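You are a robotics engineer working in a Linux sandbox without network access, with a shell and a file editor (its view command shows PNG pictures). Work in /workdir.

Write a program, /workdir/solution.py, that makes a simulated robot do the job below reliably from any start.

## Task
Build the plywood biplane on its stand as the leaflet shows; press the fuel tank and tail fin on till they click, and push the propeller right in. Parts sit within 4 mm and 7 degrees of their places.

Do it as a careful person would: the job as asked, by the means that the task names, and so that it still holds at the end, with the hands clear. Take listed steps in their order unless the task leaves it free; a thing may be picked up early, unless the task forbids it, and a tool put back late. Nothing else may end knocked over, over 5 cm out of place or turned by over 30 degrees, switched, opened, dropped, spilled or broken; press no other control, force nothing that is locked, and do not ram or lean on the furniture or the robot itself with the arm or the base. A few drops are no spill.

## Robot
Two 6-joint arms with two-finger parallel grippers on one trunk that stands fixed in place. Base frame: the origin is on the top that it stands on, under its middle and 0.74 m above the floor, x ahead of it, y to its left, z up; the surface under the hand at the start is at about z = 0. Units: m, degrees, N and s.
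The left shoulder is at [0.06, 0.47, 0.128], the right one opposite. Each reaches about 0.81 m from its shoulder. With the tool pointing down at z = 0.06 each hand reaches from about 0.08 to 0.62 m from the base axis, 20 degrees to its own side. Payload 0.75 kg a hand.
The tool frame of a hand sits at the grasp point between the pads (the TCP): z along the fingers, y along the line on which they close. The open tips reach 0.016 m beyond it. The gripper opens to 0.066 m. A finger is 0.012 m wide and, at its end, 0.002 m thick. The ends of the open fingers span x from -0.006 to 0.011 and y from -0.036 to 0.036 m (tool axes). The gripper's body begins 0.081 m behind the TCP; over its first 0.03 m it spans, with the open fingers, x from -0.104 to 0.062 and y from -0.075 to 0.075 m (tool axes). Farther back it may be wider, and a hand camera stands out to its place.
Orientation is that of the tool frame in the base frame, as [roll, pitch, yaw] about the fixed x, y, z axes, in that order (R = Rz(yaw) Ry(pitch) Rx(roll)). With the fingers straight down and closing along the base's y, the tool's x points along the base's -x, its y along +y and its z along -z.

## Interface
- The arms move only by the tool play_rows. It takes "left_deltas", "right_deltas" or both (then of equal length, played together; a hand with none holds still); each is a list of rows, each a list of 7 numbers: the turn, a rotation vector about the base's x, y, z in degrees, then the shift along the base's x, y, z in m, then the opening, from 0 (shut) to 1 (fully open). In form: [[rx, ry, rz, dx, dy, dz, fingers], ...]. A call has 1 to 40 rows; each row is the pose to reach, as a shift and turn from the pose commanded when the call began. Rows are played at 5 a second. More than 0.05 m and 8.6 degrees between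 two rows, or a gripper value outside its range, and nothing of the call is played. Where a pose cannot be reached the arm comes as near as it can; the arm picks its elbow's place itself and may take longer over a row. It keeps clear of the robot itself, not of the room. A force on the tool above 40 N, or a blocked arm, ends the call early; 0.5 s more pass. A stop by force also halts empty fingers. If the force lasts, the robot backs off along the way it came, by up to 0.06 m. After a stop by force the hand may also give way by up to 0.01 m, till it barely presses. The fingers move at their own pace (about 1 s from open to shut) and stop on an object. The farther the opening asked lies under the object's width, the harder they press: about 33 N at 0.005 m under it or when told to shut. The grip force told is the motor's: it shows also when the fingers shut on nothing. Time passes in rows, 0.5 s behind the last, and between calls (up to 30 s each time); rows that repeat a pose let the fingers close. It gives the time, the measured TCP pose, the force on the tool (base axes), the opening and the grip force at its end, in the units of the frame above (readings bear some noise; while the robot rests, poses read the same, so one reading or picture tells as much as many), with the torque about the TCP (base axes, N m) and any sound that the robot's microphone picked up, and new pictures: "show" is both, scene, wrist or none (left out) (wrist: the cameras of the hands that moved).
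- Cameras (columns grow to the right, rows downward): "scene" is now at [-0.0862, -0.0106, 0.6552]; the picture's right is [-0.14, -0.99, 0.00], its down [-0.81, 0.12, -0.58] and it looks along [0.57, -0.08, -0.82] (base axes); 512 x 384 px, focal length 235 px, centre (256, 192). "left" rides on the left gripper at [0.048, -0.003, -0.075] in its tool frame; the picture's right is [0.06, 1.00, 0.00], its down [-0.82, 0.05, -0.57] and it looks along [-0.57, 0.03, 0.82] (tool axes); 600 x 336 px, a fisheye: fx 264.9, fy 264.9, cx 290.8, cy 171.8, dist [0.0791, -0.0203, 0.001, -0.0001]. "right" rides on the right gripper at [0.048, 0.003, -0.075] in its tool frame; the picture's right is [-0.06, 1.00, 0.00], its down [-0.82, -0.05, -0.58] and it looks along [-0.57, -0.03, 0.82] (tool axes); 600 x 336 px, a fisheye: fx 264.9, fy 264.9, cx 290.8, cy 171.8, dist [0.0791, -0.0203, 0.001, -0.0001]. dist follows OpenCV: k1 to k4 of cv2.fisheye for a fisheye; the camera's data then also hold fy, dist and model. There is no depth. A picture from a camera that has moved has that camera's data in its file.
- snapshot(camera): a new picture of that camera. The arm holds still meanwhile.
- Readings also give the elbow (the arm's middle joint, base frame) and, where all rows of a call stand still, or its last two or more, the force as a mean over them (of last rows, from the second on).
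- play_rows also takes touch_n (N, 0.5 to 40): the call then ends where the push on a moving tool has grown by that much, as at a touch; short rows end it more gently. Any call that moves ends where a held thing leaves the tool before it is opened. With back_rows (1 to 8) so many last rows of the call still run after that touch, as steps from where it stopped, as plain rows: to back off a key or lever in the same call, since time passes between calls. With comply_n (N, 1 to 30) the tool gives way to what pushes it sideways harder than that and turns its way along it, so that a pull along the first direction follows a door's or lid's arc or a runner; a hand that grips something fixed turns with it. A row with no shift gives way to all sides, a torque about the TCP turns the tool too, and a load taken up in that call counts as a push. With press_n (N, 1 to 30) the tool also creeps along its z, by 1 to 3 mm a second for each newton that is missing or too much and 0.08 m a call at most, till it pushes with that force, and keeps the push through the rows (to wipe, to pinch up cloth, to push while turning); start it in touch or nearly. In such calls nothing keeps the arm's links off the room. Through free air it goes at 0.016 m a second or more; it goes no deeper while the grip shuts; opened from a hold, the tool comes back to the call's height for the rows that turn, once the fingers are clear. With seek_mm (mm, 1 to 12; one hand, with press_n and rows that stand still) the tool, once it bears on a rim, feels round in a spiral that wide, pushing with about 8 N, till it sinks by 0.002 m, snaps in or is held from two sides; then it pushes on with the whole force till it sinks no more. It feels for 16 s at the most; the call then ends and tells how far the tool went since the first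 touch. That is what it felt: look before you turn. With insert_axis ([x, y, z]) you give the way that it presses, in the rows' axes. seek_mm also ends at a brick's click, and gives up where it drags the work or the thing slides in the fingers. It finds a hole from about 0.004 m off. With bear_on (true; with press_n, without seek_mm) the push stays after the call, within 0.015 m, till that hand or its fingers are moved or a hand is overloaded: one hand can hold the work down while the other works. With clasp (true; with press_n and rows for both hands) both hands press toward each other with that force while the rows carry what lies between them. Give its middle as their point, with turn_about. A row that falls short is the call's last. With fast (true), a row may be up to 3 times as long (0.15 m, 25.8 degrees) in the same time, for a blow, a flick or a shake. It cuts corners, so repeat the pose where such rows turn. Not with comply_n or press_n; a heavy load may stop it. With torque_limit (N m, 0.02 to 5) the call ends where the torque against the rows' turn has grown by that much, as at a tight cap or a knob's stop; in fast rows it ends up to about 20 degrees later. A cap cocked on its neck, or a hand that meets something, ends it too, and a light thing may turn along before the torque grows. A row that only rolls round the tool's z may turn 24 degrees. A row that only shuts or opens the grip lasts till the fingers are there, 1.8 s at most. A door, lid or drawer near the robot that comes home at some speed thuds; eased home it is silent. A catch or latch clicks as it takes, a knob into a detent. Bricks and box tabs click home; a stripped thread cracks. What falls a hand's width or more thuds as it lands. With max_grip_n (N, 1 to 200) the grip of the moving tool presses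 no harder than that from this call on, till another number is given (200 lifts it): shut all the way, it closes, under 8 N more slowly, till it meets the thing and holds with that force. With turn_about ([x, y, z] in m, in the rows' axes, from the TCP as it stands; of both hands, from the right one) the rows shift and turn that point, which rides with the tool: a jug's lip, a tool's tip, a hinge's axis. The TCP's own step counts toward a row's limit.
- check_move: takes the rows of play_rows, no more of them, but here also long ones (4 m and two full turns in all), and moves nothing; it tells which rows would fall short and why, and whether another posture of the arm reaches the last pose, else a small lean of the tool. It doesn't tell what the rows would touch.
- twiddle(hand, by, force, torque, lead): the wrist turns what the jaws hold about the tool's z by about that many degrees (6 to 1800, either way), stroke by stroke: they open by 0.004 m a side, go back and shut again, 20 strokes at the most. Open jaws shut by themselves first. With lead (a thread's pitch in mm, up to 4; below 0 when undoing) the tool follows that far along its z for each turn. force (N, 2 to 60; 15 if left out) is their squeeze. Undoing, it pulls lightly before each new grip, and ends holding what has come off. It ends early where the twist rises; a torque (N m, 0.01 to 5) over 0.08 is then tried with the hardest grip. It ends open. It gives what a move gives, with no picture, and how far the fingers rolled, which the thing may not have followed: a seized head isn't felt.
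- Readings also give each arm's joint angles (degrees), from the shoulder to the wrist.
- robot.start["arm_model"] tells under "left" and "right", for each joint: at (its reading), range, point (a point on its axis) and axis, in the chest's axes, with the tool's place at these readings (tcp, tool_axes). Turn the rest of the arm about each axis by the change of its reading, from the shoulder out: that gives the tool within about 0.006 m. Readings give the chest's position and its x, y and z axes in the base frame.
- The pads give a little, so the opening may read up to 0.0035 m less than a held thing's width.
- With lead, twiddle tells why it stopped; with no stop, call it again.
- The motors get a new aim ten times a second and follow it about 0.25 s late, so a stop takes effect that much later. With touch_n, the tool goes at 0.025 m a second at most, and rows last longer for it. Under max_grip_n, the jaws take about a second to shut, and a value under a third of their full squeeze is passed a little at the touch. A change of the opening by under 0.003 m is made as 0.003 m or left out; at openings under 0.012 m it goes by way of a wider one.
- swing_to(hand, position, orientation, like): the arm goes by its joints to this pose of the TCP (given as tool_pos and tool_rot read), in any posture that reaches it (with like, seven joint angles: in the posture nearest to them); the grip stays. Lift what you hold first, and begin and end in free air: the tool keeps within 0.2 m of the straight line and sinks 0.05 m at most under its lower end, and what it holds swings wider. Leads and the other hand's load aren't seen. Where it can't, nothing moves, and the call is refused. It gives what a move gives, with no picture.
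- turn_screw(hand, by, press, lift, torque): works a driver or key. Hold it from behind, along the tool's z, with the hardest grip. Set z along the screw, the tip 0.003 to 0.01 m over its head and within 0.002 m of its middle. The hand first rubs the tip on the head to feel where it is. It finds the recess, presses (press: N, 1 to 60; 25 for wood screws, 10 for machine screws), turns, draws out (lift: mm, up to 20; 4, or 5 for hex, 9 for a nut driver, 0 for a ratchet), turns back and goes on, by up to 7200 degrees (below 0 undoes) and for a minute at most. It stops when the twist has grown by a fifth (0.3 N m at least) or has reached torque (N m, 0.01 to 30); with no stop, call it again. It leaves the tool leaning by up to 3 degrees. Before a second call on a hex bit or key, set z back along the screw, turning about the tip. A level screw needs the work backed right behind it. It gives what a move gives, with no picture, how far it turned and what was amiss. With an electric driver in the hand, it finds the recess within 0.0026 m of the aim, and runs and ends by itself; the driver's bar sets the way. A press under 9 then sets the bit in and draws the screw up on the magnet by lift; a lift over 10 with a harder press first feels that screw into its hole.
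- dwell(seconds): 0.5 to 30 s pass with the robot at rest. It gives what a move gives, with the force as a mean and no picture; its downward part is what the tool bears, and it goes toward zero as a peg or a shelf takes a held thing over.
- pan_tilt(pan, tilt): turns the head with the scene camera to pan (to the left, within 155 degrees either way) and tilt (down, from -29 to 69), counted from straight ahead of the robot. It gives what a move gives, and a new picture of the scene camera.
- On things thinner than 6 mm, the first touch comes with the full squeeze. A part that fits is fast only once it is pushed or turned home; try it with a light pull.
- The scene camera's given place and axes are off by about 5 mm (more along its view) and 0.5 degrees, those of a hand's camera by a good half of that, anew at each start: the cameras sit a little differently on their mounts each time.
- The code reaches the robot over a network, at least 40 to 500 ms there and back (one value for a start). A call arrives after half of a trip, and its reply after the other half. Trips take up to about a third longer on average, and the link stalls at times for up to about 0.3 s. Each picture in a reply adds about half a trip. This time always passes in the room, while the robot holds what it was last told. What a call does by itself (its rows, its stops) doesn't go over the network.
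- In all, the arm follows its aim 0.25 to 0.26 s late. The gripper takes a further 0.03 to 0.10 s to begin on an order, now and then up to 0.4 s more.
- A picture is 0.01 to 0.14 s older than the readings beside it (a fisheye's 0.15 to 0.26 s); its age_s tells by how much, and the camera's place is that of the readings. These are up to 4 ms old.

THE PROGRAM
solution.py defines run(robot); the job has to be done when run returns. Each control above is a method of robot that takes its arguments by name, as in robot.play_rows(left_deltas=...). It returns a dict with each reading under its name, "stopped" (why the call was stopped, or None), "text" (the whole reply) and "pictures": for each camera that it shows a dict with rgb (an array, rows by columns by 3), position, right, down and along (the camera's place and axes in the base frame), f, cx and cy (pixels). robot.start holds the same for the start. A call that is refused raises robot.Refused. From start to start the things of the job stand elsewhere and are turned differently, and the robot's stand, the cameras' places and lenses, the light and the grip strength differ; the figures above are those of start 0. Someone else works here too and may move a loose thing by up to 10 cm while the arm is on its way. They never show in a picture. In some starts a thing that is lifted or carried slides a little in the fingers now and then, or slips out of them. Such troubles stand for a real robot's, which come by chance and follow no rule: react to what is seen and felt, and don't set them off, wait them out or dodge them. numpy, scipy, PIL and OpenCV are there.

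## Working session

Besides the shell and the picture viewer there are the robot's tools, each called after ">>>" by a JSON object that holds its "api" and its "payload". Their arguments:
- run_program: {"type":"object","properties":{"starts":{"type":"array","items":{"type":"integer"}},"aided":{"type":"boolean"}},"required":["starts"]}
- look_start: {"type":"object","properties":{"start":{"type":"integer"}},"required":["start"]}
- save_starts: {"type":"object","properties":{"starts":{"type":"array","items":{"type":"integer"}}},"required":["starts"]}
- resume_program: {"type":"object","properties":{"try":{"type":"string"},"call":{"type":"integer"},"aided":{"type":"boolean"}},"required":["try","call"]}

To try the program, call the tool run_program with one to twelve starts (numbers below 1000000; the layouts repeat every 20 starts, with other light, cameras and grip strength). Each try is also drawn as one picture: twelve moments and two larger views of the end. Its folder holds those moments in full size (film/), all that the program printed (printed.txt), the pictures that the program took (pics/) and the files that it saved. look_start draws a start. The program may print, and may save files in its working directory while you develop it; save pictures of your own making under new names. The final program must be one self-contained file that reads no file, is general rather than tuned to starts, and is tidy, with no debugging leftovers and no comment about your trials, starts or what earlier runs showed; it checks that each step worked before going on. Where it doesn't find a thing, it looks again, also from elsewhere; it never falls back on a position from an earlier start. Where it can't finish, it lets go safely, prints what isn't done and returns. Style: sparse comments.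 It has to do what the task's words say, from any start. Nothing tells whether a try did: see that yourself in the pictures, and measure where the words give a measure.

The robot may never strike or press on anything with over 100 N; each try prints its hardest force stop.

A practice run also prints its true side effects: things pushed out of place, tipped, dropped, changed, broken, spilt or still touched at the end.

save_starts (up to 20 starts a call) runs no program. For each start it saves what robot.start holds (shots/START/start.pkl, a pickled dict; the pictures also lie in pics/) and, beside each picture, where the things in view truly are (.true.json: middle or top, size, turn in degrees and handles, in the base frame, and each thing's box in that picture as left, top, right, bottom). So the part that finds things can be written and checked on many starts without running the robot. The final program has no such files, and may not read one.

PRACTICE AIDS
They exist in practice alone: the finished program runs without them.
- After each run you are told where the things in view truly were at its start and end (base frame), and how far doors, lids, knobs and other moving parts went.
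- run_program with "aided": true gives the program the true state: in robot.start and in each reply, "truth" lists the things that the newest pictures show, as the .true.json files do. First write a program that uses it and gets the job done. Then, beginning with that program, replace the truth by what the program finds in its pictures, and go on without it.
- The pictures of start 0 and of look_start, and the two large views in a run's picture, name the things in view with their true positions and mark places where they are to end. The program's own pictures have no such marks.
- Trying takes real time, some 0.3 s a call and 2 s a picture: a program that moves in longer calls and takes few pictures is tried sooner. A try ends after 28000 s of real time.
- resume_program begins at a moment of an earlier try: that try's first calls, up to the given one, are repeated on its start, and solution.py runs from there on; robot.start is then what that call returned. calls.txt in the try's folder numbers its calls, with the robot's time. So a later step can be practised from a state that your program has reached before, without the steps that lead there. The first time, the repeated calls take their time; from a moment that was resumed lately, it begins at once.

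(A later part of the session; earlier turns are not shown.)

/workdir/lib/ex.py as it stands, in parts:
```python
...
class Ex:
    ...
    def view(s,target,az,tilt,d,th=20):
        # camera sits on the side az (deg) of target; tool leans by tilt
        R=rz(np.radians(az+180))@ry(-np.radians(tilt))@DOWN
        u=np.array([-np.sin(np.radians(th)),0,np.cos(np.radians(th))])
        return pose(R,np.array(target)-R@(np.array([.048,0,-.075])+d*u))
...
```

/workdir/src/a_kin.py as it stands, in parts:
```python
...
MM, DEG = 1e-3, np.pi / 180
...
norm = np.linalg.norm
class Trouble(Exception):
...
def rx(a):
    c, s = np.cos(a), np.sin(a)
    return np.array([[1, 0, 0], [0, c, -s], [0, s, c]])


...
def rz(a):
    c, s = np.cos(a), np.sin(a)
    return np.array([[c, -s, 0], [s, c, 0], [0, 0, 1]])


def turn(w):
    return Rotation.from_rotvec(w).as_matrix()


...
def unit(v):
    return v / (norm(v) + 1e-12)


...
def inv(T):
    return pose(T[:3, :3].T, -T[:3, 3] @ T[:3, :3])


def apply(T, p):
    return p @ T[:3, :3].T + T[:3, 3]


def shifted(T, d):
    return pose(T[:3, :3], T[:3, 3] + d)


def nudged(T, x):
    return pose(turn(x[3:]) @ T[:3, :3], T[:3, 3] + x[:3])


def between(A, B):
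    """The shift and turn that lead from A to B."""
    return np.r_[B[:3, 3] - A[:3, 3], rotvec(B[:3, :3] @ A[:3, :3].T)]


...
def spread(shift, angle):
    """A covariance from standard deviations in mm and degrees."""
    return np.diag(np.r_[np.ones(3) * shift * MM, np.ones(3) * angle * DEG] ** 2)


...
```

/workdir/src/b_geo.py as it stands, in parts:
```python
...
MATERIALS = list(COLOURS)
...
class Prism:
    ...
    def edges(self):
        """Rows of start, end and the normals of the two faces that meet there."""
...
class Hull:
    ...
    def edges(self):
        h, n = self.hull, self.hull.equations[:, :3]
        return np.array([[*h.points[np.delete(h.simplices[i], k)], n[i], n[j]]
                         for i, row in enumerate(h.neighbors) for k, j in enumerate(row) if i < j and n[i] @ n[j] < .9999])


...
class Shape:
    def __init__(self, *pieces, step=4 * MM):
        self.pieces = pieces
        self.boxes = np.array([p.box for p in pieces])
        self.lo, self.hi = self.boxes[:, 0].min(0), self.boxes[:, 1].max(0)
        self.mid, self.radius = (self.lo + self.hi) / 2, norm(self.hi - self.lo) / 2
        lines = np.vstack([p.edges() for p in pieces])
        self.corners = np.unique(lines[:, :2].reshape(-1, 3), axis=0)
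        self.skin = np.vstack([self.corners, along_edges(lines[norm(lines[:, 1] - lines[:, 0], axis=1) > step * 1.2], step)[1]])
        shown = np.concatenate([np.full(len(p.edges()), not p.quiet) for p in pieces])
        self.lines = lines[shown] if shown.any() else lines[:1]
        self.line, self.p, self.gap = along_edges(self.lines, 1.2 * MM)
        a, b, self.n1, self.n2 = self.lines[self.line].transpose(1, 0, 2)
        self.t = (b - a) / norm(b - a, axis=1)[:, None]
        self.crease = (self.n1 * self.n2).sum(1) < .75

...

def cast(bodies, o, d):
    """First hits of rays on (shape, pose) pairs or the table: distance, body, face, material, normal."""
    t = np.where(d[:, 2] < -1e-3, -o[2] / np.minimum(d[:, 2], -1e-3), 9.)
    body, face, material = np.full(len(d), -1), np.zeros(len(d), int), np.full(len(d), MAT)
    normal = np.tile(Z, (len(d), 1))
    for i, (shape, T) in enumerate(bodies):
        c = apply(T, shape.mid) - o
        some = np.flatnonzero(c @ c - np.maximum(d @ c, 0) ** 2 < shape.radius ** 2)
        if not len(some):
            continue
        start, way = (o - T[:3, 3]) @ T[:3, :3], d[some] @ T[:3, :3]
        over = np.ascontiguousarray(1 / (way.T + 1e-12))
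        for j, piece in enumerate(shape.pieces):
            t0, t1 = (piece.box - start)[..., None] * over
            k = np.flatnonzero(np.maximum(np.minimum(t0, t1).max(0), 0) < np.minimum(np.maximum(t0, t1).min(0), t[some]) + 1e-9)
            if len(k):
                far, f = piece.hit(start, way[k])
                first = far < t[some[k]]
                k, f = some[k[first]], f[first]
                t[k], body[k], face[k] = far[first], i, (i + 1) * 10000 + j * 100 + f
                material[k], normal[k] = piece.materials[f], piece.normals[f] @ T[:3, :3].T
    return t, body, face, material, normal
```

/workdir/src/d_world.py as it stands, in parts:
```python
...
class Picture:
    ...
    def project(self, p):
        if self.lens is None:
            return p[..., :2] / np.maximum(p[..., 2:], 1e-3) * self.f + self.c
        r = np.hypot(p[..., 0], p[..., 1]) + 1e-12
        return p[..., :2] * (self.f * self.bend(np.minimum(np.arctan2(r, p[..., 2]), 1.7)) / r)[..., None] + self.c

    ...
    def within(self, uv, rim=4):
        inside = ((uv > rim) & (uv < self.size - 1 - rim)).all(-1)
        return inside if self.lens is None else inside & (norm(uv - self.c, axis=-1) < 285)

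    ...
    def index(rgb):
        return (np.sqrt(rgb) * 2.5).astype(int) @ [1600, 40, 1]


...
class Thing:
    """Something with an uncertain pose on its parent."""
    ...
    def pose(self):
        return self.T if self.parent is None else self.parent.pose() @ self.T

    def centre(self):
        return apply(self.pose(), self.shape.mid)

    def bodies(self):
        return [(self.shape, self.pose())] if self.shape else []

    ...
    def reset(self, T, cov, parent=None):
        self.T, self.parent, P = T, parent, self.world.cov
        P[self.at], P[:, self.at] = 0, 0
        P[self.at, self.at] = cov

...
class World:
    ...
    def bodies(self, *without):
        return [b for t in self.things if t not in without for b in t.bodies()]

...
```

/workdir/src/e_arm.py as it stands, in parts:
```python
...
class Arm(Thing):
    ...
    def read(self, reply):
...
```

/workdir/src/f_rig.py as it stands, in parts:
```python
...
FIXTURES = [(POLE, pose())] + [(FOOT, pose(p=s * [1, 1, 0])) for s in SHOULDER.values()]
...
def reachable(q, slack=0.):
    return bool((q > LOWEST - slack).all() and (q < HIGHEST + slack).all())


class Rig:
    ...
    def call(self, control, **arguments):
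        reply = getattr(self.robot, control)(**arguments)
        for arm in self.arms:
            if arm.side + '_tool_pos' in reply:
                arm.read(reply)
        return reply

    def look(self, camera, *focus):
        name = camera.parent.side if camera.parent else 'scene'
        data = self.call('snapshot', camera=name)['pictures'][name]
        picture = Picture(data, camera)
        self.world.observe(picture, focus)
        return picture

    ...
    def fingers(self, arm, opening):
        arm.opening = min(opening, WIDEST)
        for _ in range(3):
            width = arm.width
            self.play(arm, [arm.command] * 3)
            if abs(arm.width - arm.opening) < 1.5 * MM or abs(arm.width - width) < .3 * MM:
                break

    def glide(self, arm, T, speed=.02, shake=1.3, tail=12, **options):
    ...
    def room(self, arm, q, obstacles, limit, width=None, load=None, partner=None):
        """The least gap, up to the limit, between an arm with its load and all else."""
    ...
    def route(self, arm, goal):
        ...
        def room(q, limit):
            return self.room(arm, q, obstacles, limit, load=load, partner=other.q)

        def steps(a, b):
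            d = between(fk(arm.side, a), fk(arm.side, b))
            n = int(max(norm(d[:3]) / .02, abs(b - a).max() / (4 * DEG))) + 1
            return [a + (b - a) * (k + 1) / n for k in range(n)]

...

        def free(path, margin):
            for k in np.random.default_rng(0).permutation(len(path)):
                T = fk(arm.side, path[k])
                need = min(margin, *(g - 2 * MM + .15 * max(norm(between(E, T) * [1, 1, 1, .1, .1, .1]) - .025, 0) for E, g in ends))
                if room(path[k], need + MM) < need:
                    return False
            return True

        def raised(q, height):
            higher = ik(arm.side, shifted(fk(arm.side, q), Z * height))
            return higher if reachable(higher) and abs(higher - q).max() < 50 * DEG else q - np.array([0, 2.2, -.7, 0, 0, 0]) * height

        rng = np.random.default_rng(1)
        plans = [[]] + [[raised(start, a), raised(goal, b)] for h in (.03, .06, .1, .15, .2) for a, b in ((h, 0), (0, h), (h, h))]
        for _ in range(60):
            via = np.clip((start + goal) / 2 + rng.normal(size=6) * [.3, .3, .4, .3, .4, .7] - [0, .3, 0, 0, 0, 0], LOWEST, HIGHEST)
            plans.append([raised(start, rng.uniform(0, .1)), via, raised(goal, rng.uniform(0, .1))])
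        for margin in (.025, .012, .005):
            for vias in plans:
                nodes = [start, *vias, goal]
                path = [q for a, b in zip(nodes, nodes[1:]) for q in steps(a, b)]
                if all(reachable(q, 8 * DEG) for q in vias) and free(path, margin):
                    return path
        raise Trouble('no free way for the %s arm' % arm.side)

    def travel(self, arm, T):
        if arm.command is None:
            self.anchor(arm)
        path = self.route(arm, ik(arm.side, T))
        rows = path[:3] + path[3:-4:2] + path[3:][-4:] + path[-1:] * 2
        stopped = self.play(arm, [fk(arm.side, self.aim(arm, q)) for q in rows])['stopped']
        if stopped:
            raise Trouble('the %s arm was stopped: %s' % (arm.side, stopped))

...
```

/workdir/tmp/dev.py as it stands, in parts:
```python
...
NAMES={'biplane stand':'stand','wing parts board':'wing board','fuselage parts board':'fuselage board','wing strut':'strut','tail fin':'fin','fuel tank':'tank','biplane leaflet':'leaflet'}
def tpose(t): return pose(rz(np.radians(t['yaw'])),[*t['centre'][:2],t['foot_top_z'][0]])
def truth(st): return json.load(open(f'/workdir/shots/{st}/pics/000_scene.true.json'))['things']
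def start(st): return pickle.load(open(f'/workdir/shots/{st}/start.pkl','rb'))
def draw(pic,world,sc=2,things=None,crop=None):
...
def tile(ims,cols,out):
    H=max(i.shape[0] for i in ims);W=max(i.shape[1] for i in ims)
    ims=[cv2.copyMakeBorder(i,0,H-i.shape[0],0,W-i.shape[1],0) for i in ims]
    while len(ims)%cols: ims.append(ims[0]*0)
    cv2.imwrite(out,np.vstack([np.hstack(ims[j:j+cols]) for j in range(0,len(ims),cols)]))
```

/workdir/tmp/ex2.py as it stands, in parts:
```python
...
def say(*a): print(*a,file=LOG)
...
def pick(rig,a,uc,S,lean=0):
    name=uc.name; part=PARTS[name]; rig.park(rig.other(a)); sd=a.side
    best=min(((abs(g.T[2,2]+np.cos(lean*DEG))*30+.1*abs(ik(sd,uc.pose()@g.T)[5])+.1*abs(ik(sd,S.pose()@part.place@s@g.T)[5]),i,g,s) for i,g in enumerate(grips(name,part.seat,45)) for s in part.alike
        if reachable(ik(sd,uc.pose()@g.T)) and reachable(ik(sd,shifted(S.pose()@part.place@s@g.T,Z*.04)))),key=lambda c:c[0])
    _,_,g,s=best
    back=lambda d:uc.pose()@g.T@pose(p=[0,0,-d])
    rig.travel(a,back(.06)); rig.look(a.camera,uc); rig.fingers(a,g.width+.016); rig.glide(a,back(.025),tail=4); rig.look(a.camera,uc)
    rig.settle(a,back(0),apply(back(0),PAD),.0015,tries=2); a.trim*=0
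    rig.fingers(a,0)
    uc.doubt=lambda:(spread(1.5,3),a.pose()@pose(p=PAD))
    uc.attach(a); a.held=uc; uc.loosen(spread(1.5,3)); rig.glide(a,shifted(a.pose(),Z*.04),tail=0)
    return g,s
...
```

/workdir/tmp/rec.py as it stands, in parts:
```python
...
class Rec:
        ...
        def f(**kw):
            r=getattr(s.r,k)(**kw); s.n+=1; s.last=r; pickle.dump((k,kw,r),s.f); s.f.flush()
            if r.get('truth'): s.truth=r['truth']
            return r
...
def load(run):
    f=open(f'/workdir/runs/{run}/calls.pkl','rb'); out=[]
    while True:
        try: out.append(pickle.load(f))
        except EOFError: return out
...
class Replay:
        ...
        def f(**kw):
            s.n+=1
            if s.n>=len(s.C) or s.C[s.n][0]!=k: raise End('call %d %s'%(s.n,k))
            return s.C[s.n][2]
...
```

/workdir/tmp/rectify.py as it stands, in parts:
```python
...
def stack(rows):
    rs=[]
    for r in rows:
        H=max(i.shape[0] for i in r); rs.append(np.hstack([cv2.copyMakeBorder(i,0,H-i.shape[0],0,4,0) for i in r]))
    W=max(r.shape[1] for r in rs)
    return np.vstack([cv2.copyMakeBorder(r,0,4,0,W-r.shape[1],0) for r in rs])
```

```bash
cd /workdir && python3 - <<'E'
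s=open('src/f_rig.py').read()
i=s.index("        def free(path, margin):"); j=s.index("    def travel(")
s=s[:i]+'''        def free(path, margin):
            for k in np.random.default_rng(0).permutation(len(path)):
                T = fk(arm.side, path[k])
                need = min(margin, *(g - 2 * MM + 6 * margin * max(norm(between(E, T) * [1, 1, 1, .1, .1, .1]) - .025, 0) for E, g in ends))
                if room(path[k], need + MM) < need:
                    return False
            return True

        def away(q, up, back):
            moved = ik(arm.side, shifted(fk(arm.side, q) @ pose(p=-back * Z), up * Z))
            return moved if reachable(moved) and abs(moved - q).max() < 50 * DEG else q - np.array([0, 2.2, -.7, 0, 0, 0]) * (up + back)

        rng = np.random.default_rng(1)
        steps_off = [(0, 0), (.03, 0), (0, .04), (.07, 0), (.04, .06), (.12, 0), (.08, .1), (.19, 0)]
        plans = [[away(start, *a), away(goal, *b)] for a, b in sorted(((a, b) for a in steps_off for b in steps_off), key=np.sum)]
        for _ in range(80):
            via = np.clip((start + goal) / 2 + rng.normal(size=6) * [.3, .3, .4, .3, .4, .7] - [0, .3, 0, 0, 0, 0], LOWEST, HIGHEST)
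            plans.append([away(start, *rng.uniform(0, .08, 2)), via, away(goal, *rng.uniform(0, .08, 2))])
        for margin in (.025, .012, .004):
            for vias in plans:
                nodes = [start, *vias, goal]
                path = [q for a, b in zip(nodes, nodes[1:]) for q in steps(a, b)]
                if all(reachable(q, 8 * DEG) for q in vias) and free(path, margin):
                    return path
        raise Trouble('no free way for the %s arm' % arm.side)

'''+s[j:]
open('src/f_rig.py','w').write(s)
s=open('tmp/ex2.py').read()
s=s.replace("    rig.travel(a,back(.06)); rig.look(a.camera,uc); rig.fingers(a,g.width+.016)","""    for _ in range(3):
        rig.travel(a,back(.06)); rig.look(a.camera,uc)
        if uc.seen: break
        rig.call('snapshot',camera='scene'); t=min((t for t in rig.robot.truth if NAMES.get(t['name'],t['name'])==name),key=lambda t:norm(t['centre']-uc.centre()))
        uc.reset(tpose(t),spread(np.array([2,2,.2]),np.array([.2,.2,1])))
    rig.fingers(a,g.width+.016)""")
open('tmp/ex2.py','w').write(s)
E
```

```text
(no output)
```

>>> {"api": "run_program", "payload": {"starts": [60], "aided": true}}

```text
start 60: the program ran to its end; ended at 131 s after 93 calls; force stops 0; side effects: plane legs is still touched; picture: runs/015_start60/film.png
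truly, at the start (base frame, m): biplane stand middle [0.252, -0.013, 0.041], turned 118.0 degrees; undercarriage middle [0.281, -0.161, 0.036], turned 176.0 degrees; lower wing middle [0.276, 0.263, 0.028], turned -91.0 degrees; fuselage middle [0.289, -0.547, 0.035], turned -94.0 degrees; wing strut middle [0.246, -0.377, 0.036], turned -93.0 degrees; wing strut middle [0.244, -0.415, 0.036], turned -93.0 degrees; upper wing middle [0.349, 0.262, 0.028], turned -91.0 degrees; tailplane middle [0.206, 0.336, 0.028], turned -91.0 degrees; propeller middle [0.258, -0.452, 0.043], turned -3.0 degrees; fuel tank middle [0.135, 0.202, 0.007], turned 89.0 degrees; tail fin middle [0.203, 0.177, 0.038], turned -1.0 degrees; biplane leaflet middle [0.534, -0.045, 0.133], turned -93.0 degrees; wing parts board middle [0.281, 0.263, 0.013], turned -91.0 degrees; fuselage parts board middle [0.293, -0.363, 0.025], turned -93.0 degrees
truly, at the end (base frame, m): biplane stand middle [0.236, -0.035, 0.041], turned 117.0 degrees; undercarriage middle [0.259, -0.024, 0.061], turned 116.0 degrees; lower wing middle [0.276, 0.263, 0.028], turned -91.0 degrees; fuselage middle [0.289, -0.547, 0.035], turned -94.0 degrees; wing strut middle [0.246, -0.377, 0.036], turned -93.0 degrees; wing strut middle [0.244, -0.415, 0.036], turned -93.0 degrees; upper wing middle [0.349, 0.262, 0.028], turned -91.0 degrees; tailplane middle [0.206, 0.336, 0.028], turned -91.0 degrees; propeller middle [0.258, -0.452, 0.043], turned -3.0 degrees; fuel tank middle [0.135, 0.202, 0.007], turned 89.0 degrees; tail fin middle [0.203, 0.177, 0.038], turned -1.0 degrees; wing parts board middle [0.281, 0.263, 0.013], turned -91.0 degrees; biplane leaflet middle [0.534, -0.045, 0.133], turned -93.0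 degrees; fuselage parts board middle [0.293, -0.363, 0.025], turned -93.0 degrees
```

```bash
cd /workdir; cat runs/015_start60/log.txt
```

```text
az (330, 40, 0.21)
(4, 2.2, 1, 0, 0) free [-2.1 -2.2  4. ] read [-1.7 -2.1  0.7 -9.7  6.2  0. ] own [-2.  -2.1  0.8] other [-2.1 -2.   0.8 -9.9  5.9  0.1] slip [-0.2 -0.2 -0.1] [-0.3 -0.2] [ 4.7 12.2 -0.1]
(-0.4, 2.2, 1, 0, 2) free [-3.3 -0.3 -4.8] read [-1.4 -0.8 -2.2 -9.6  5.9  0. ] own [-1.5 -0.7 -2.5] other [-1.5 -0.7 -2.5 -9.6  5.8  0.1] slip [-0.  0.  0.] [ 0.1 -0.1] [0.  1.3 1.7]
(-1, 0, 1, 0.3, 2) free [ 1.5  4.1 -5.5] read [-0.1  1.3 -3.9 -9.7  6.2  0. ] own [-0.1  1.  -3.7] other [-0.1 -0.4 -3.8 -9.8  6.4 -0.2] slip [ 0.2 -0.   0. ] [-0.9 -0.8] [-0.7 -4.7 -1.4]
(-1, 0, 1, 1, 2) free [ 7.4  9.2 -5.6] read [ 1.6  3.9 -4.3 -9.5  6.1  0.2] own [-0.1  1.  -4.3] other [ -0.2  -0.5  -4.3 -10.1   6.2  -0.5] slip [ 0.1 -0.7  0. ] [-4.2 -0.8] [ 0.6 -2.  -1.5]
(-3, 0, 0, 0.6, 2) free [ 4.4  5.7 -6.8] read [ 4.7  6.  -4.5  0.6  0.   0.4] own [ 0.3 -0.1 -5. ] other [ 0.2 -0.3 -5.  -0.4  0.3 -0.4] slip [ 0.2 -1.  -0.2] [-6.   0.6] [1.5 3.5 3. ]
(-8, 0, 0, 0, 2) free [ -1.2   1.3 -12.1] read [-0.8  0.5 -9.9  0.2  0.1 -0.1] own [-0.3 -0.3 -9.8] other [-0.3 -0.3 -9.7  0.1 -0.3 -0. ] slip [-0.5 -0.1  0. ] [-0.4 -0.5] [-0.5  0.   0. ]

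(4, 2.2, 1, 0, 0) free [-2.6 -2.3  4.1] read [-2.5 -2.4  5.6  9.8 -6.  -0.1] own [-3.  -2.7  5.3] other [-2.9 -2.8  5.6 10.  -5.9  0.1] slip [0.1 0.1 0. ] [ 0.1 -0.7] [ -5.4 -11.1  -3.5]
(-0.4, 2.2, 1, 0, 2) free [-1.3 -2.6 -4.4] read [-2.5 -0.9 -0.4  9.7 -6.  -0.2] own [-2.3 -0.8 -0.6] other [-2.3 -0.7 -0.6  9.6 -6.  -0.2] slip [-0.  -0.   0.1] [-0.   0.2] [1.9 3.  2.2]
(-1, 0, 1, 0.3, 2) free [ 3.4  1.6 -5. ] read [ 0.2  0.1 -3.2 10.2 -5.8 -0.1] own [ 0.   0.1 -3.2] other [ 0.1 -0.  -3.  10.3 -5.9 -0.1] slip [-0.1  0.1  0. ] [ 0.1 -0. ] [0.5 3.1 1.8]
(-1, 0, 1, 1, 2) free [ 9.3  6.4 -5.2] read [ 3.2  1.1 -4.5 10.  -5.7 -0.2] own [-0.1 -0.2 -4.6] other [-0.1 -0.3 -4.3 10.3 -6.   0.4] slip [-0.4  0.3  0.1] [ 2.5 -1.5] [-5.1 -4.5 -1.3]
(-3, 0, 0, 0.6, 2) free [ 5.7  2.6 -7. ] read [  2.3   0.1 -10.4   0.5   0.4  -0.1] own [  0.3   0.1 -10.7] other [  0.2  -0.1 -10.4   1.2   0.    0.3] slip [-0.2  0.8 -0.2] [ 0.2 -1.5] [ 0.3  1.  -1.9]
(-8, 0, 0, 0, 2) free [  0.9  -1.3 -11.8] read [  1.5  -1.1 -11.7   0.3   0.3  -0.1] own [  0.3   0.1 -12. ] other [  0.3   0.1 -11.9   0.4   0.6   0.3] slip [0.2 0.  0.2] [-0.2 -2. ] [-0.3  0.  -0.7]

(4, 2.2, 1, 0, 0) free [-2.  -2.3  4.1] read [-1.4 -2.5  8.2  9.7  5.8  0.3] own [-0.7  0.8  7.7] other [-0.9  0.7  8.   9.5  6.   0.3] slip [ 0.3 -0.3 -0. ] [-2.3 -2.5] [ -8.1 -15.9  -3.3]
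(-0.4, 2.2, 1, 0, 2) free [-2.6 -2.4 -4.3] read [-2.4 -1.6 -1.3 10.1  6.   0.1] own [-2.8 -2.1 -1.1] other [-2.8 -1.9 -1.2 10.1  6.1  0.1] slip [ 0.  -0.1 -0. ] [-0.  0.] [2.4 3.5 3.1]
(-1, 0, 1, 0.3, 2) free [ 0.6  0.5 -4.9] read [-0.  -0.4 -4.1 10.2  6.1  0.2] own [-0.1 -0.3 -4.3] other [-0.2 -0.3 -4.4 10.4  6.3  0.3] slip [ 0.2  0.2 -0.1] [-0.1 -0.1] [2.4 6.  2.5]
(-1, 0, 1, 1, 2) free [ 2.9  2.2 -4.6] read [ 1.3  1.  -4.5  9.9  6.   0.2] own [-0.2 -0.4 -4.3] other [-0.2 -0.3 -4.3 10.4  6.8  0.4] slip [ 0.8  0.5 -0.2] [0.3 0.7] [2.6 6.1 4.2]
(-3, 0, 0, 0.6, 2) free [ 1.3  0.4 -6.2] read [ 0.5  1.1 -9.5 -0.1  0.4 -0. ] own [ 0.2  0.2 -9.4] other [ 0.2  0.1 -9.3  0.5 -0.3 -0.1] slip [-0.7  0.6  0.1] [0.  0.9] [-0.2 -2.7 -3.4]
(-8, 0, 0, 0, 2) free [ -1.3  -1.5 -12.2] read [-0.9 -0.5 -9.9  0.3  0.1  0.1] own [ -0.1   0.3 -10.1] other [ -0.1   0.3 -10.2   0.3  -0.1   0. ] slip [-0.2 -0.   0.2] [-0.5 -0.6] [2.  3.7 0.5]

(4, 2.2, 1, 0, 0) free [-2.3 -2.1  4.2] read [-3.1 -0.7  0.8 -9.7 -5.8  0. ] own [-4.  -1.3  0.8] other [-3.9 -1.1  1.  -9.9 -5.9  0.1] slip [-0.1 -0.2 -0. ] [ 0.4 -0.9] [ 2.7  5.9 -0.9]
(-0.4, 2.2, 1, 0, 2) free [-0.6  0.  -4.6] read [-1.  -0.4 -3.7 -9.5 -5.8 -0. ] own [-0.9 -0.1 -3.9] other [-0.8 -0.6 -3.9 -9.6 -5.8 -0. ] slip [-0. -0.  0.] [ 0.  -0.1] [1.4 3.2 0.3]
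(-1, 0, 1, 0.3, 2) free [ 2.8  3.1 -5.7] read [ 1.9  1.5 -4.6 -9.4 -5.5 -0.1] own [-0.4  0.4 -4.5] other [-0.4 -0.5 -4.5 -9.5 -5.9  0.3] slip [-0.2 -0.1  0. ] [-0.7 -2.1] [2.4 7.3 2. ]
(-1, 0, 1, 1, 2) free [ 5.5  5.1 -7. ] read [ 3.4  2.6 -4.7 -9.1 -5.1 -0.1] own [-0.2 -0.4 -4.7] other [-0.1 -0.5 -4.6 -9.3 -5.3  0.3] slip [-0.1 -0.3  0. ] [-1.2 -4.2] [0.7 2.2 0. ]
(-3, 0, 0, 0.6, 2) free [ 3.   2.9 -7.3] read [ 3.   4.6 -6.9  0.9  0.8  0.2] own [-0.  -0.2 -6.9] other [ 0.  -0.3 -7.   0.3  1.5  0.4] slip [ 0.6 -0.6  0.1] [-2.3 -5. ] [1.7 5.6 3. ]
(-8, 0, 0, 0, 2) free [  0.9   1.2 -11.7] read [  0.9   1.5 -12.2   0.5   0.1   0.1] own [  0.2   0.  -12.1] other [  0.3   0.  -12.1   0.4  -0.2   0. ] slip [-0.3 -0.1 -0. ] [-1.1 -1.1] [-2.3 -5.4 -2.9]
```

View /workdir/runs/015_start60/o.png

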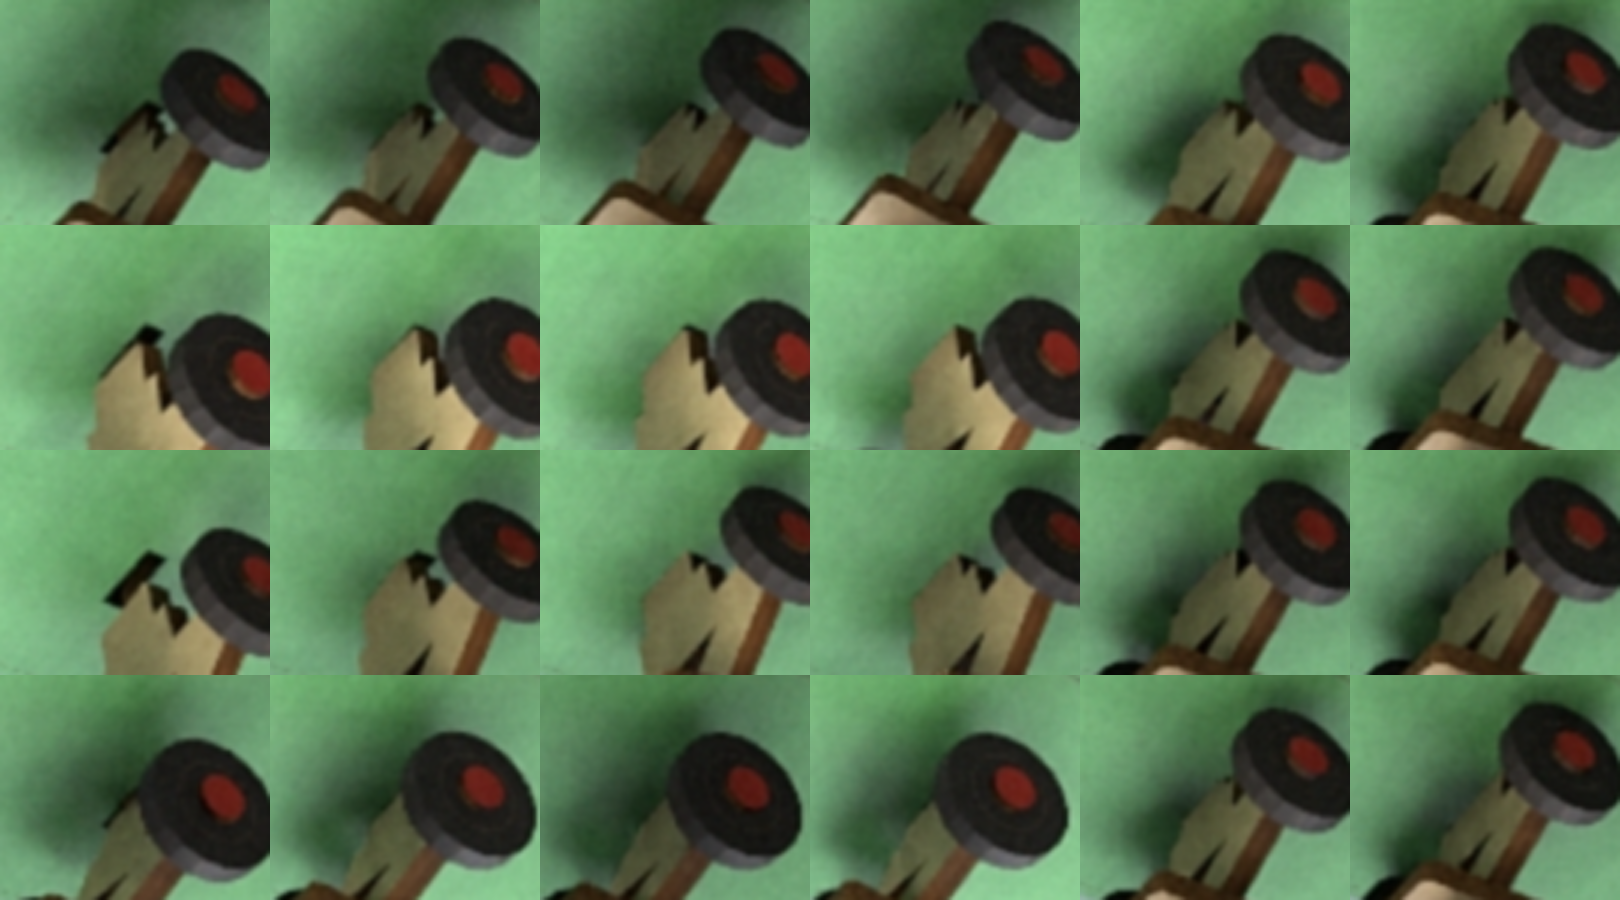

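```bash
cd /workdir && export OMP_NUM_THREADS=1
python3 - <<'E'
import json,numpy as np
for st in range(20):
    T=json.load(open(f'shots/{st}/pics/000_scene.true.json'))['things']
    print(st,' '.join('%s(%d,%d,%d|%d,%d)'%(t['name'].split()[-1][:4],t['centre'][0]*1e3,t['centre'][1]*1e3,t['foot_top_z'][0]*1e3,t['yaw'],t['tilt']) for t in T if t['name'] in('biplane stand','undercarriage','fuselage','fuel tank','tail fin','wing parts board','fuselage parts board','biplane leaflet')))
E
cat > src/h_find.py <<'E'
from g_plan import *
# ---------------------------------------------------------------- finding things

TABLE = np.array([[-.06, -.62], [.67, .56]])
FACES = [Z, X, -X, Y, -Y, -Z]
SLANTS = [unit(np.array(v, float)) for v in np.array(np.meshgrid(*[[-1, 0, 1]] * 3)).reshape(3, -1).T if abs(v).sum() > 1]


def upright(up):
    return rx(np.pi) if up @ Z < -.99 else turn(unit(np.cross(up, Z)) * np.arccos(up @ Z))


class Search:
    """Where a picture differs from what is known, and how a missing thing would explain that."""

    def __init__(self, picture, world):
        self.picture, self.world, self.view = picture, world, picture.camera.pose()
        self.cost = np.minimum(picture.table[Picture.index(picture.image)], 7).astype(np.float32)
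        self.update()

    def update(self):
        (w, h), eye = self.picture.size, self.view[:3, 3]
        uv = np.stack(np.meshgrid(np.arange(1., w, 3), np.arange(1., h, 3)), -1)
        rays = self.picture.rays(uv).reshape(-1, 3) @ self.view[:3, :3].T
        far, body, _, material, _ = cast(self.world.bodies() + FIXTURES, eye, rays)
        self.ground = (eye + rays * far[:, None]).reshape(*uv.shape[:2], 3)
        valid = ((self.ground[..., :2] > TABLE[0]) & (self.ground[..., :2] < TABLE[1])).all(-1) & (self.ground[..., 2] < .15) & self.picture.within(uv, 0)

        def full(mask):
            return np.kron(mask.reshape(uv.shape[:2]).astype(np.uint8), np.ones((3, 3), np.uint8))[:h, :w]

        usual = np.full((h, w), 7, np.float32)
        for m in np.unique(material):
            usual = np.where(cv2.dilate(full(material == m), np.ones((5, 5))), np.minimum(usual, self.cost[..., m]), usual)
        self.evidence = (usual[..., None] - self.cost - .7) * full(valid)[..., None]

    def blobs(self, shape):
        main = [m for m in shape.materials if MATERIALS[m] not in ('dark', 'edge')]
        worth = self.evidence[..., shape.materials].max(-1)
        count, labels, boxes, middles = cv2.connectedComponentsWithStats(cv2.morphologyEx((worth > 1.5).astype(np.uint8), cv2.MORPH_CLOSE, np.ones((3, 3))))
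        total = np.bincount(labels.ravel(), (self.evidence[..., main].max(-1) > 1.5).ravel(), count)
        found = []
        for k in np.argsort(-total[1:])[:12] + 1:
            u, v = middles[k].astype(int) // 3
            point = self.ground[v, u]
            share = total[k] * (norm(point - self.view[:3, 3]) / self.picture.f) ** 2 / shape.area
            if share > .03:
                found.append((abs(np.log(share / .5)), point, boxes[k, :4]))
        return [f[1:] for f in sorted(found, key=lambda f: f[0])[:4]]

    def guesses(self, shape, point, box, ups):
        """Slides the shape's silhouettes over one blob."""
        eye, half = self.view[:3, 3], 14
        ahead = unit(point - eye)
        right = unit(np.cross(ahead, self.view[:3, 1]))
        axes = np.array([right, np.cross(ahead, right), ahead])
        pitch = shape.radius / half / (norm(point - eye) - (shape.radius / 2 if shape.radius < .1 else 0))
        reach = half + int(min(max(box[2:]) / 2 / self.picture.f / pitch, 50)) + 3

        def fan(n):
            d = np.stack([*np.meshgrid(*[np.arange(-n, n + 1) * pitch] * 2), np.ones((2 * n + 1,) * 2)], -1) @ axes
            return d / norm(d, axis=-1, keepdims=True)

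        wide, narrow = fan(reach), fan(half).reshape(-1, 3)
        uv = self.picture.project(wide @ self.view[:3, :3]).astype(np.float32)
        blur = max(pitch * self.picture.f * .4, .3)
        maps = {m: cv2.remap(cv2.GaussianBlur(self.evidence[..., m], (0, 0), blur), uv[..., 0], uv[..., 1], cv2.INTER_LINEAR) for m in shape.materials}
        found = []
        for up in ups:
            for yaw in np.arange(0, 360, 20 if shape.radius < .04 else 10):
                R = rz(yaw * DEG) @ upright(up)
                height = shape.mid @ R[2] - (shape.corners @ R[2]).min() + (point[2] if shape.radius < .125 and shape is not SHAPES['stand'] else 0)

                def placed(d):
                    return pose(R, eye + d * (height - eye[2]) / min(d[2], -.05) - R @ shape.mid)

                _, body, _, material, _ = cast([(shape, placed(ahead))], eye - [0, 0, 0], narrow, floor=False)
                material = np.where(body == 0, material, -1).reshape(2 * half + 1, -1)
                score = sum(cv2.matchTemplate(maps[m], (material == m).astype(np.float32), cv2.TM_CCORR) for m in shape.materials)
                v, u = np.unravel_index(score.argmax(), score.shape)
                found.append((score[v, u] * pitch ** 2, placed(wide[v + half, u + half])))
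        return found

    def agreement(self, shape, T):
        """The evidence under the shape's silhouette: in all, and on average."""
        uv = self.picture.project(apply(inv(self.view) @ T, shape.skin))
        lo, hi = np.maximum(uv.min(0), 0), np.minimum(uv.max(0), self.picture.size - 1)
        step = max(1, int(np.sqrt(np.prod(np.maximum(hi - lo, 0)) / 3000)))
        grid = np.stack(np.meshgrid(np.arange(lo[0], hi[0], step), np.arange(lo[1], hi[1], step)), -1).reshape(-1, 2).round()
        _, body, _, material, _ = cast([(shape, T)] + self.world.bodies(), self.view[:3, 3], self.picture.rays(grid) @ self.view[:3, :3].T)
        u, v = grid[body == 0].astype(int).T
        evidence = self.evidence[v, u, material[body == 0]]
        return evidence.sum() * step ** 2, evidence.sum() / max(len(u), 1), self.picture.within(uv, 0).mean()

    def best(self, shape, ups):
        guesses = sorted((g for point, box in self.blobs(shape) for g in self.guesses(shape, point, box, ups)), key=lambda g: -g[0])
        tried, results = [], []
        for score, T in guesses[:150]:
            skin = apply(T, shape.corners)
            if score < .4 * guesses[0][0] or len(tried) == 10:
                break
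            if any(norm(skin[:, None] - other, axis=2).min(1).max() < .3 * shape.radius for other in tried):
                continue
            tried.append(skin)
            big = shape.radius > .125 or shape is SHAPES['stand']
            for k in (1, .4):
                centre = apply(T, shape.mid)
                cov = spread(np.array([1, 1, .1 if big else 1]) * shape.radius * 60 * k, np.array([.05, .05, 1] if big else [1, 1, 1]) * min(.3 / shape.radius + 2, 13) * k)
                ray = unit(centre - self.view[:3, 3])
                cov[:3, :3] += np.outer(ray, ray) * (0 if big else .012 * k) ** 2
                fit = Fit(self.picture, [(shape, T)], self.world.bodies(), centre, cov)
                T = nudged(pose(p=centre), fit.motion) @ pose(p=-centre) @ T
                if fit.support < .25:
                    break
            results.append((fit.support, *self.agreement(shape, T), T, fit))
        return results
E
python3 - <<'E'
s=open('/workdir/src/b_geo.py').read()
s=s.replace("def cast(bodies, o, d):","def cast(bodies, o, d, floor=True):").replace("t = np.where(d[:, 2] < -1e-3, -o[2]","t = np.where((d[:, 2] < -1e-3) & floor, -o[2]")
s=s.replace("        lines = np.vstack([p.edges() for p in pieces])\n","        self.materials, self.area = np.unique(np.concatenate([p.materials for p in pieces])), np.prod(np.sort(self.hi - self.lo)[1:])\n        lines = np.vstack([p.edges() for p in pieces])\n")
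open('/workdir/src/b_geo.py','w').write(s)
E
cat > tmp/t2.py <<'E'
import sys; sys.path[:0]=['/workdir/src','/workdir/tmp']
from dev import *
from h_find import *
ims=[]
for st in map(int,sys.argv[1:]):
    class R: start=start(st)
    rig=Rig(R); w=rig.world; pic=Picture(R.start['pictures']['scene'],rig.head); TR={NAMES.get(t['name'],t['name']):t for t in truth(st)}
    S=Search(pic,w); out=[]
    for n in('stand','wing board','fuselage board','leaflet'):
        t0=time.time(); res=S.best(SHAPES[n],[Z])
        if not res: out.append(n+' none'); continue
        r=max(res,key=lambda r:r[0]*r[1]); d=between(tpose(TR[n]),r[4])
        out.append('%s s%.2f e%.1f d%.0f y%.0f t%.1f'%(n[:5],r[0],r[2],norm(d[:3])*1e3,d[5]/DEG,time.time()-t0))
        th=Thing(w,n,r[4],spread(2,1)); th.seen=True; S.update()
    print(st,' | '.join(out)); ims.append(draw(pic,w,1.5,crop=(40,40,480,320)))
tile(ims[:6],3,'/workdir/tmp/o.png')
E
python3 tmp/t2.py 0 1 2 3 4 5
```

```text
0 stan(252,-13,0|118,0) unde(281,-161,0|176,0) fuse(289,-547,0|-94,0) tank(135,202,0|89,0) fin(203,177,16|-1,0) boar(281,263,0|-91,0) leaf(534,-45,0|-93,0) boar(293,-363,0|-93,0)
1 stan(328,70,0|-101,0) unde(294,-165,4|-83,0) fuse(167,-164,0|-166,0) tank(194,308,0|14,0) fin(170,223,-5|-116,99) boar(335,355,0|-94,0) boar(350,-224,0|-83,0) leaf(602,47,0|-93,0)
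2 stan(299,51,0|159,0) unde(118,-34,0|-122,0) fuse(322,-239,16|-178,0) tank(168,298,0|-94,33) fin(166,157,-5|32,99) boar(286,391,0|-93,0) boar(270,-255,0|-88,0) leaf(524,98,0|-93,0)
3 stan(305,44,0|93,0) unde(153,-343,0|90,0) fuse(140,-102,0|177,0) tank(157,367,0|52,0) fin(210,198,-5|143,99) leaf(546,76,0|-92,0) boar(274,343,0|-108,0) boar(287,-261,0|-91,0)
4 stan(248,-54,0|-91,0) unde(252,-292,4|-86,0) fuse(251,-171,0|-72,0) tank(222,154,16|4,0) fin(127,126,-5|-52,99) leaf(568,-5,0|-89,0) boar(296,180,0|-86,0) boar(304,-355,0|-86,0)
5 stan(318,-22,0|159,0) unde(301,-227,4|-95,0) fuse(396,-286,16|175,0) tank(274,211,16|-106,0) fin(362,132,-5|-140,99) boar(343,-297,0|-95,0) boar(346,300,0|-91,0) leaf(585,51,0|-86,0)
6 stan(301,59,0|-69,0) unde(55,-98,0|94,0) fuse(372,-190,16|-164,0) tank(189,376,0|151,0) fin(196,222,-16|-152,121) boar(326,-219,0|-74,0) boar(337,325,0|-94,0) leaf(598,67,0|-95,0)
7 stan(286,19,0|-26,0) unde(305,-179,4|-93,0) fuse(402,-235,16|177,0) tank(191,330,0|93,0) fin(155,189,-5|44,99) boar(338,363,0|-85,0) boar(349,-248,0|-93,0) leaf(596,88,0|-92,0)
8 stan(333,-12,0|-83,0) unde(125,-224,0|-71,0) fuse(160,-117,0|93,0) tank(277,158,0|87,90) fin(158,111,-5|142,99) boar(323,302,0|-94,0) boar(324,-278,0|-87,0) leaf(584,-13,0|-80,0)
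9 stan(295,-93,0|-166,0) unde(280,-281,4|-93,0) fuse(377,-336,16|177,0) tank(359,67,0|67,0) fin(242,53,-5|68,99) boar(325,-349,0|-93,0) boar(278,276,0|-66,0) leaf(590,-81,0|-86,0)
10 stan(301,-80,0|-122,0) unde(302,-284,4|-91,0) fuse(358,-539,0|-101,0) tank(161,301,0|143,0) fin(177,168,-5|131,99) boar(348,-351,0|-91,0) boar(332,207,0|-95,0) leaf(576,-14,0|-89,0)
11 stan(250,-59,0|41,0) unde(237,-274,4|-89,0) fuse(122,-280,0|-22,0) tank(110,300,0|-13,0) fin(133,154,-5|-50,99) boar(286,-339,0|-89,0) leaf(520,-42,0|-86,0) boar(283,279,0|-89,0)
12 stan(292,22,0|15,0) unde(288,-180,4|-87,0) fuse(391,-225,16|-177,0) tank(197,368,0|-17,0) fin(231,185,-5|16,99) boar(340,-244,0|-87,0) boar(341,332,0|-92,0) leaf(591,94,0|-96,0)
13 stan(297,-28,0|56,0) unde(91,-233,0|-2,0) fuse(295,-169,0|88,0) tank(131,131,0|-84,0) fin(276,114,-5|35,99) boar(280,259,0|-84,0) boar(303,-345,0|-85,0) leaf(562,-54,0|-92,0)
14 stan(344,59,0|41,0) unde(303,-155,4|-91,0) fuse(402,-206,16|179,0) tank(178,278,0|63,0) fin(175,191,-5|135,99) boar(350,-221,0|-91,0) boar(344,333,0|-82,0) leaf(596,90,0|-83,0)
15 stan(286,-29,0|-94,0) unde(248,-239,4|-98,0) fuse(340,-304,16|172,0) tank(159,171,0|98,90) fin(261,86,-5|-31,99) leaf(539,1,0|-96,0) boar(269,243,0|-85,0) boar(286,-311,0|-98,0)
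16 stan(324,61,0|-117,0) unde(277,-122,4|-94,0) fuse(373,-179,16|176,0) tank(232,356,16|11,0) fin(283,232,-5|-81,99) boar(320,-191,0|-94,0) leaf(602,90,0|-88,0) boar(302,392,0|-79,0)
17 stan(285,77,0|89,0) unde(311,-128,4|-88,0) fuse(413,-175,16|-178,0) tank(192,434,0|-108,0) fin(153,268,-5|-55,99) boar(361,-192,0|-88,0) boar(333,439,0|-90,0) leaf(606,45,0|-89,0)
18 stan(297,77,0|-100,0) unde(363,-335,0|172,0) fuse(446,170,0|3,0) tank(292,261,0|53,0) fin(253,191,-5|-174,99) boar(351,-167,0|-92,0) boar(339,434,0|-79,0) leaf(604,146,0|-93,0)
19 stan(278,-49,0|89,0) unde(116,-160,0|63,0) fuse(177,-342,0|-178,0) tank(214,152,-2|87,42) fin(208,118,-5|121,99) boar(336,-343,0|-88,0) boar(274,261,0|-58,0) leaf(616,-34,0|-88,0)
0 stand none | wing  s0.89 e0.8 d631 y178 t0.2 | fusel s0.60 e1.2 d394 y30 t0.3 | leafl s0.05 e-0.2 d760 y-176 t0.0
1 stand none | wing  s0.46 e1.4 d369 y-162 t0.2 | fusel s0.79 e0.4 d521 y-56 t0.3 | leaflet none
2 stand none | wing board none | fuselage board none | leaflet none
3 stand none | wing  s0.24 e0.0 d1054 y108 t0.1 | fusel s0.42 e0.1 d580 y-119 t0.2 | leaflet none
4 stand none | wing  s0.20 e0.2 d826 y88 t0.1 | fuselage board none | leaflet none
5 stand none | wing board none | fuselage board none | leaflet none
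```

```bash
cd /workdir && export OMP_NUM_THREADS=1 && cat > tmp/t3.py <<'E'
import sys; sys.path[:0]=['/workdir/src','/workdir/tmp']
from dev import *
from h_find import *
ims=[]
for st in map(int,sys.argv[1:]):
    class R: start=start(st)
    rig=Rig(R); w=rig.world; pic=Picture(R.start['pictures']['scene'],rig.head); S=Search(pic,w)
    pal=np.array([c[0] for c in COLOURS.values()])[:,::-1]
    lab=pal[S.cost.argmin(-1)]*(S.cost.min(-1)<6)[...,None]
    ev=pal[S.evidence.argmax(-1)]*np.clip(S.evidence.max(-1)/4,0,1)[...,None]
    ims+=[pic.image[...,::-1].astype(np.uint8),lab.astype(np.uint8),ev.astype(np.uint8)]; print(rig.head.mat)
tile([i[40:340] for i in ims],3,'/workdir/tmp/o.png')
E
python3 tmp/t3.py 0 2 5
```

```text
[103.14 131.28 109.24]
[122.6  147.4  124.74]
[105.49 136.64 123.82]
```

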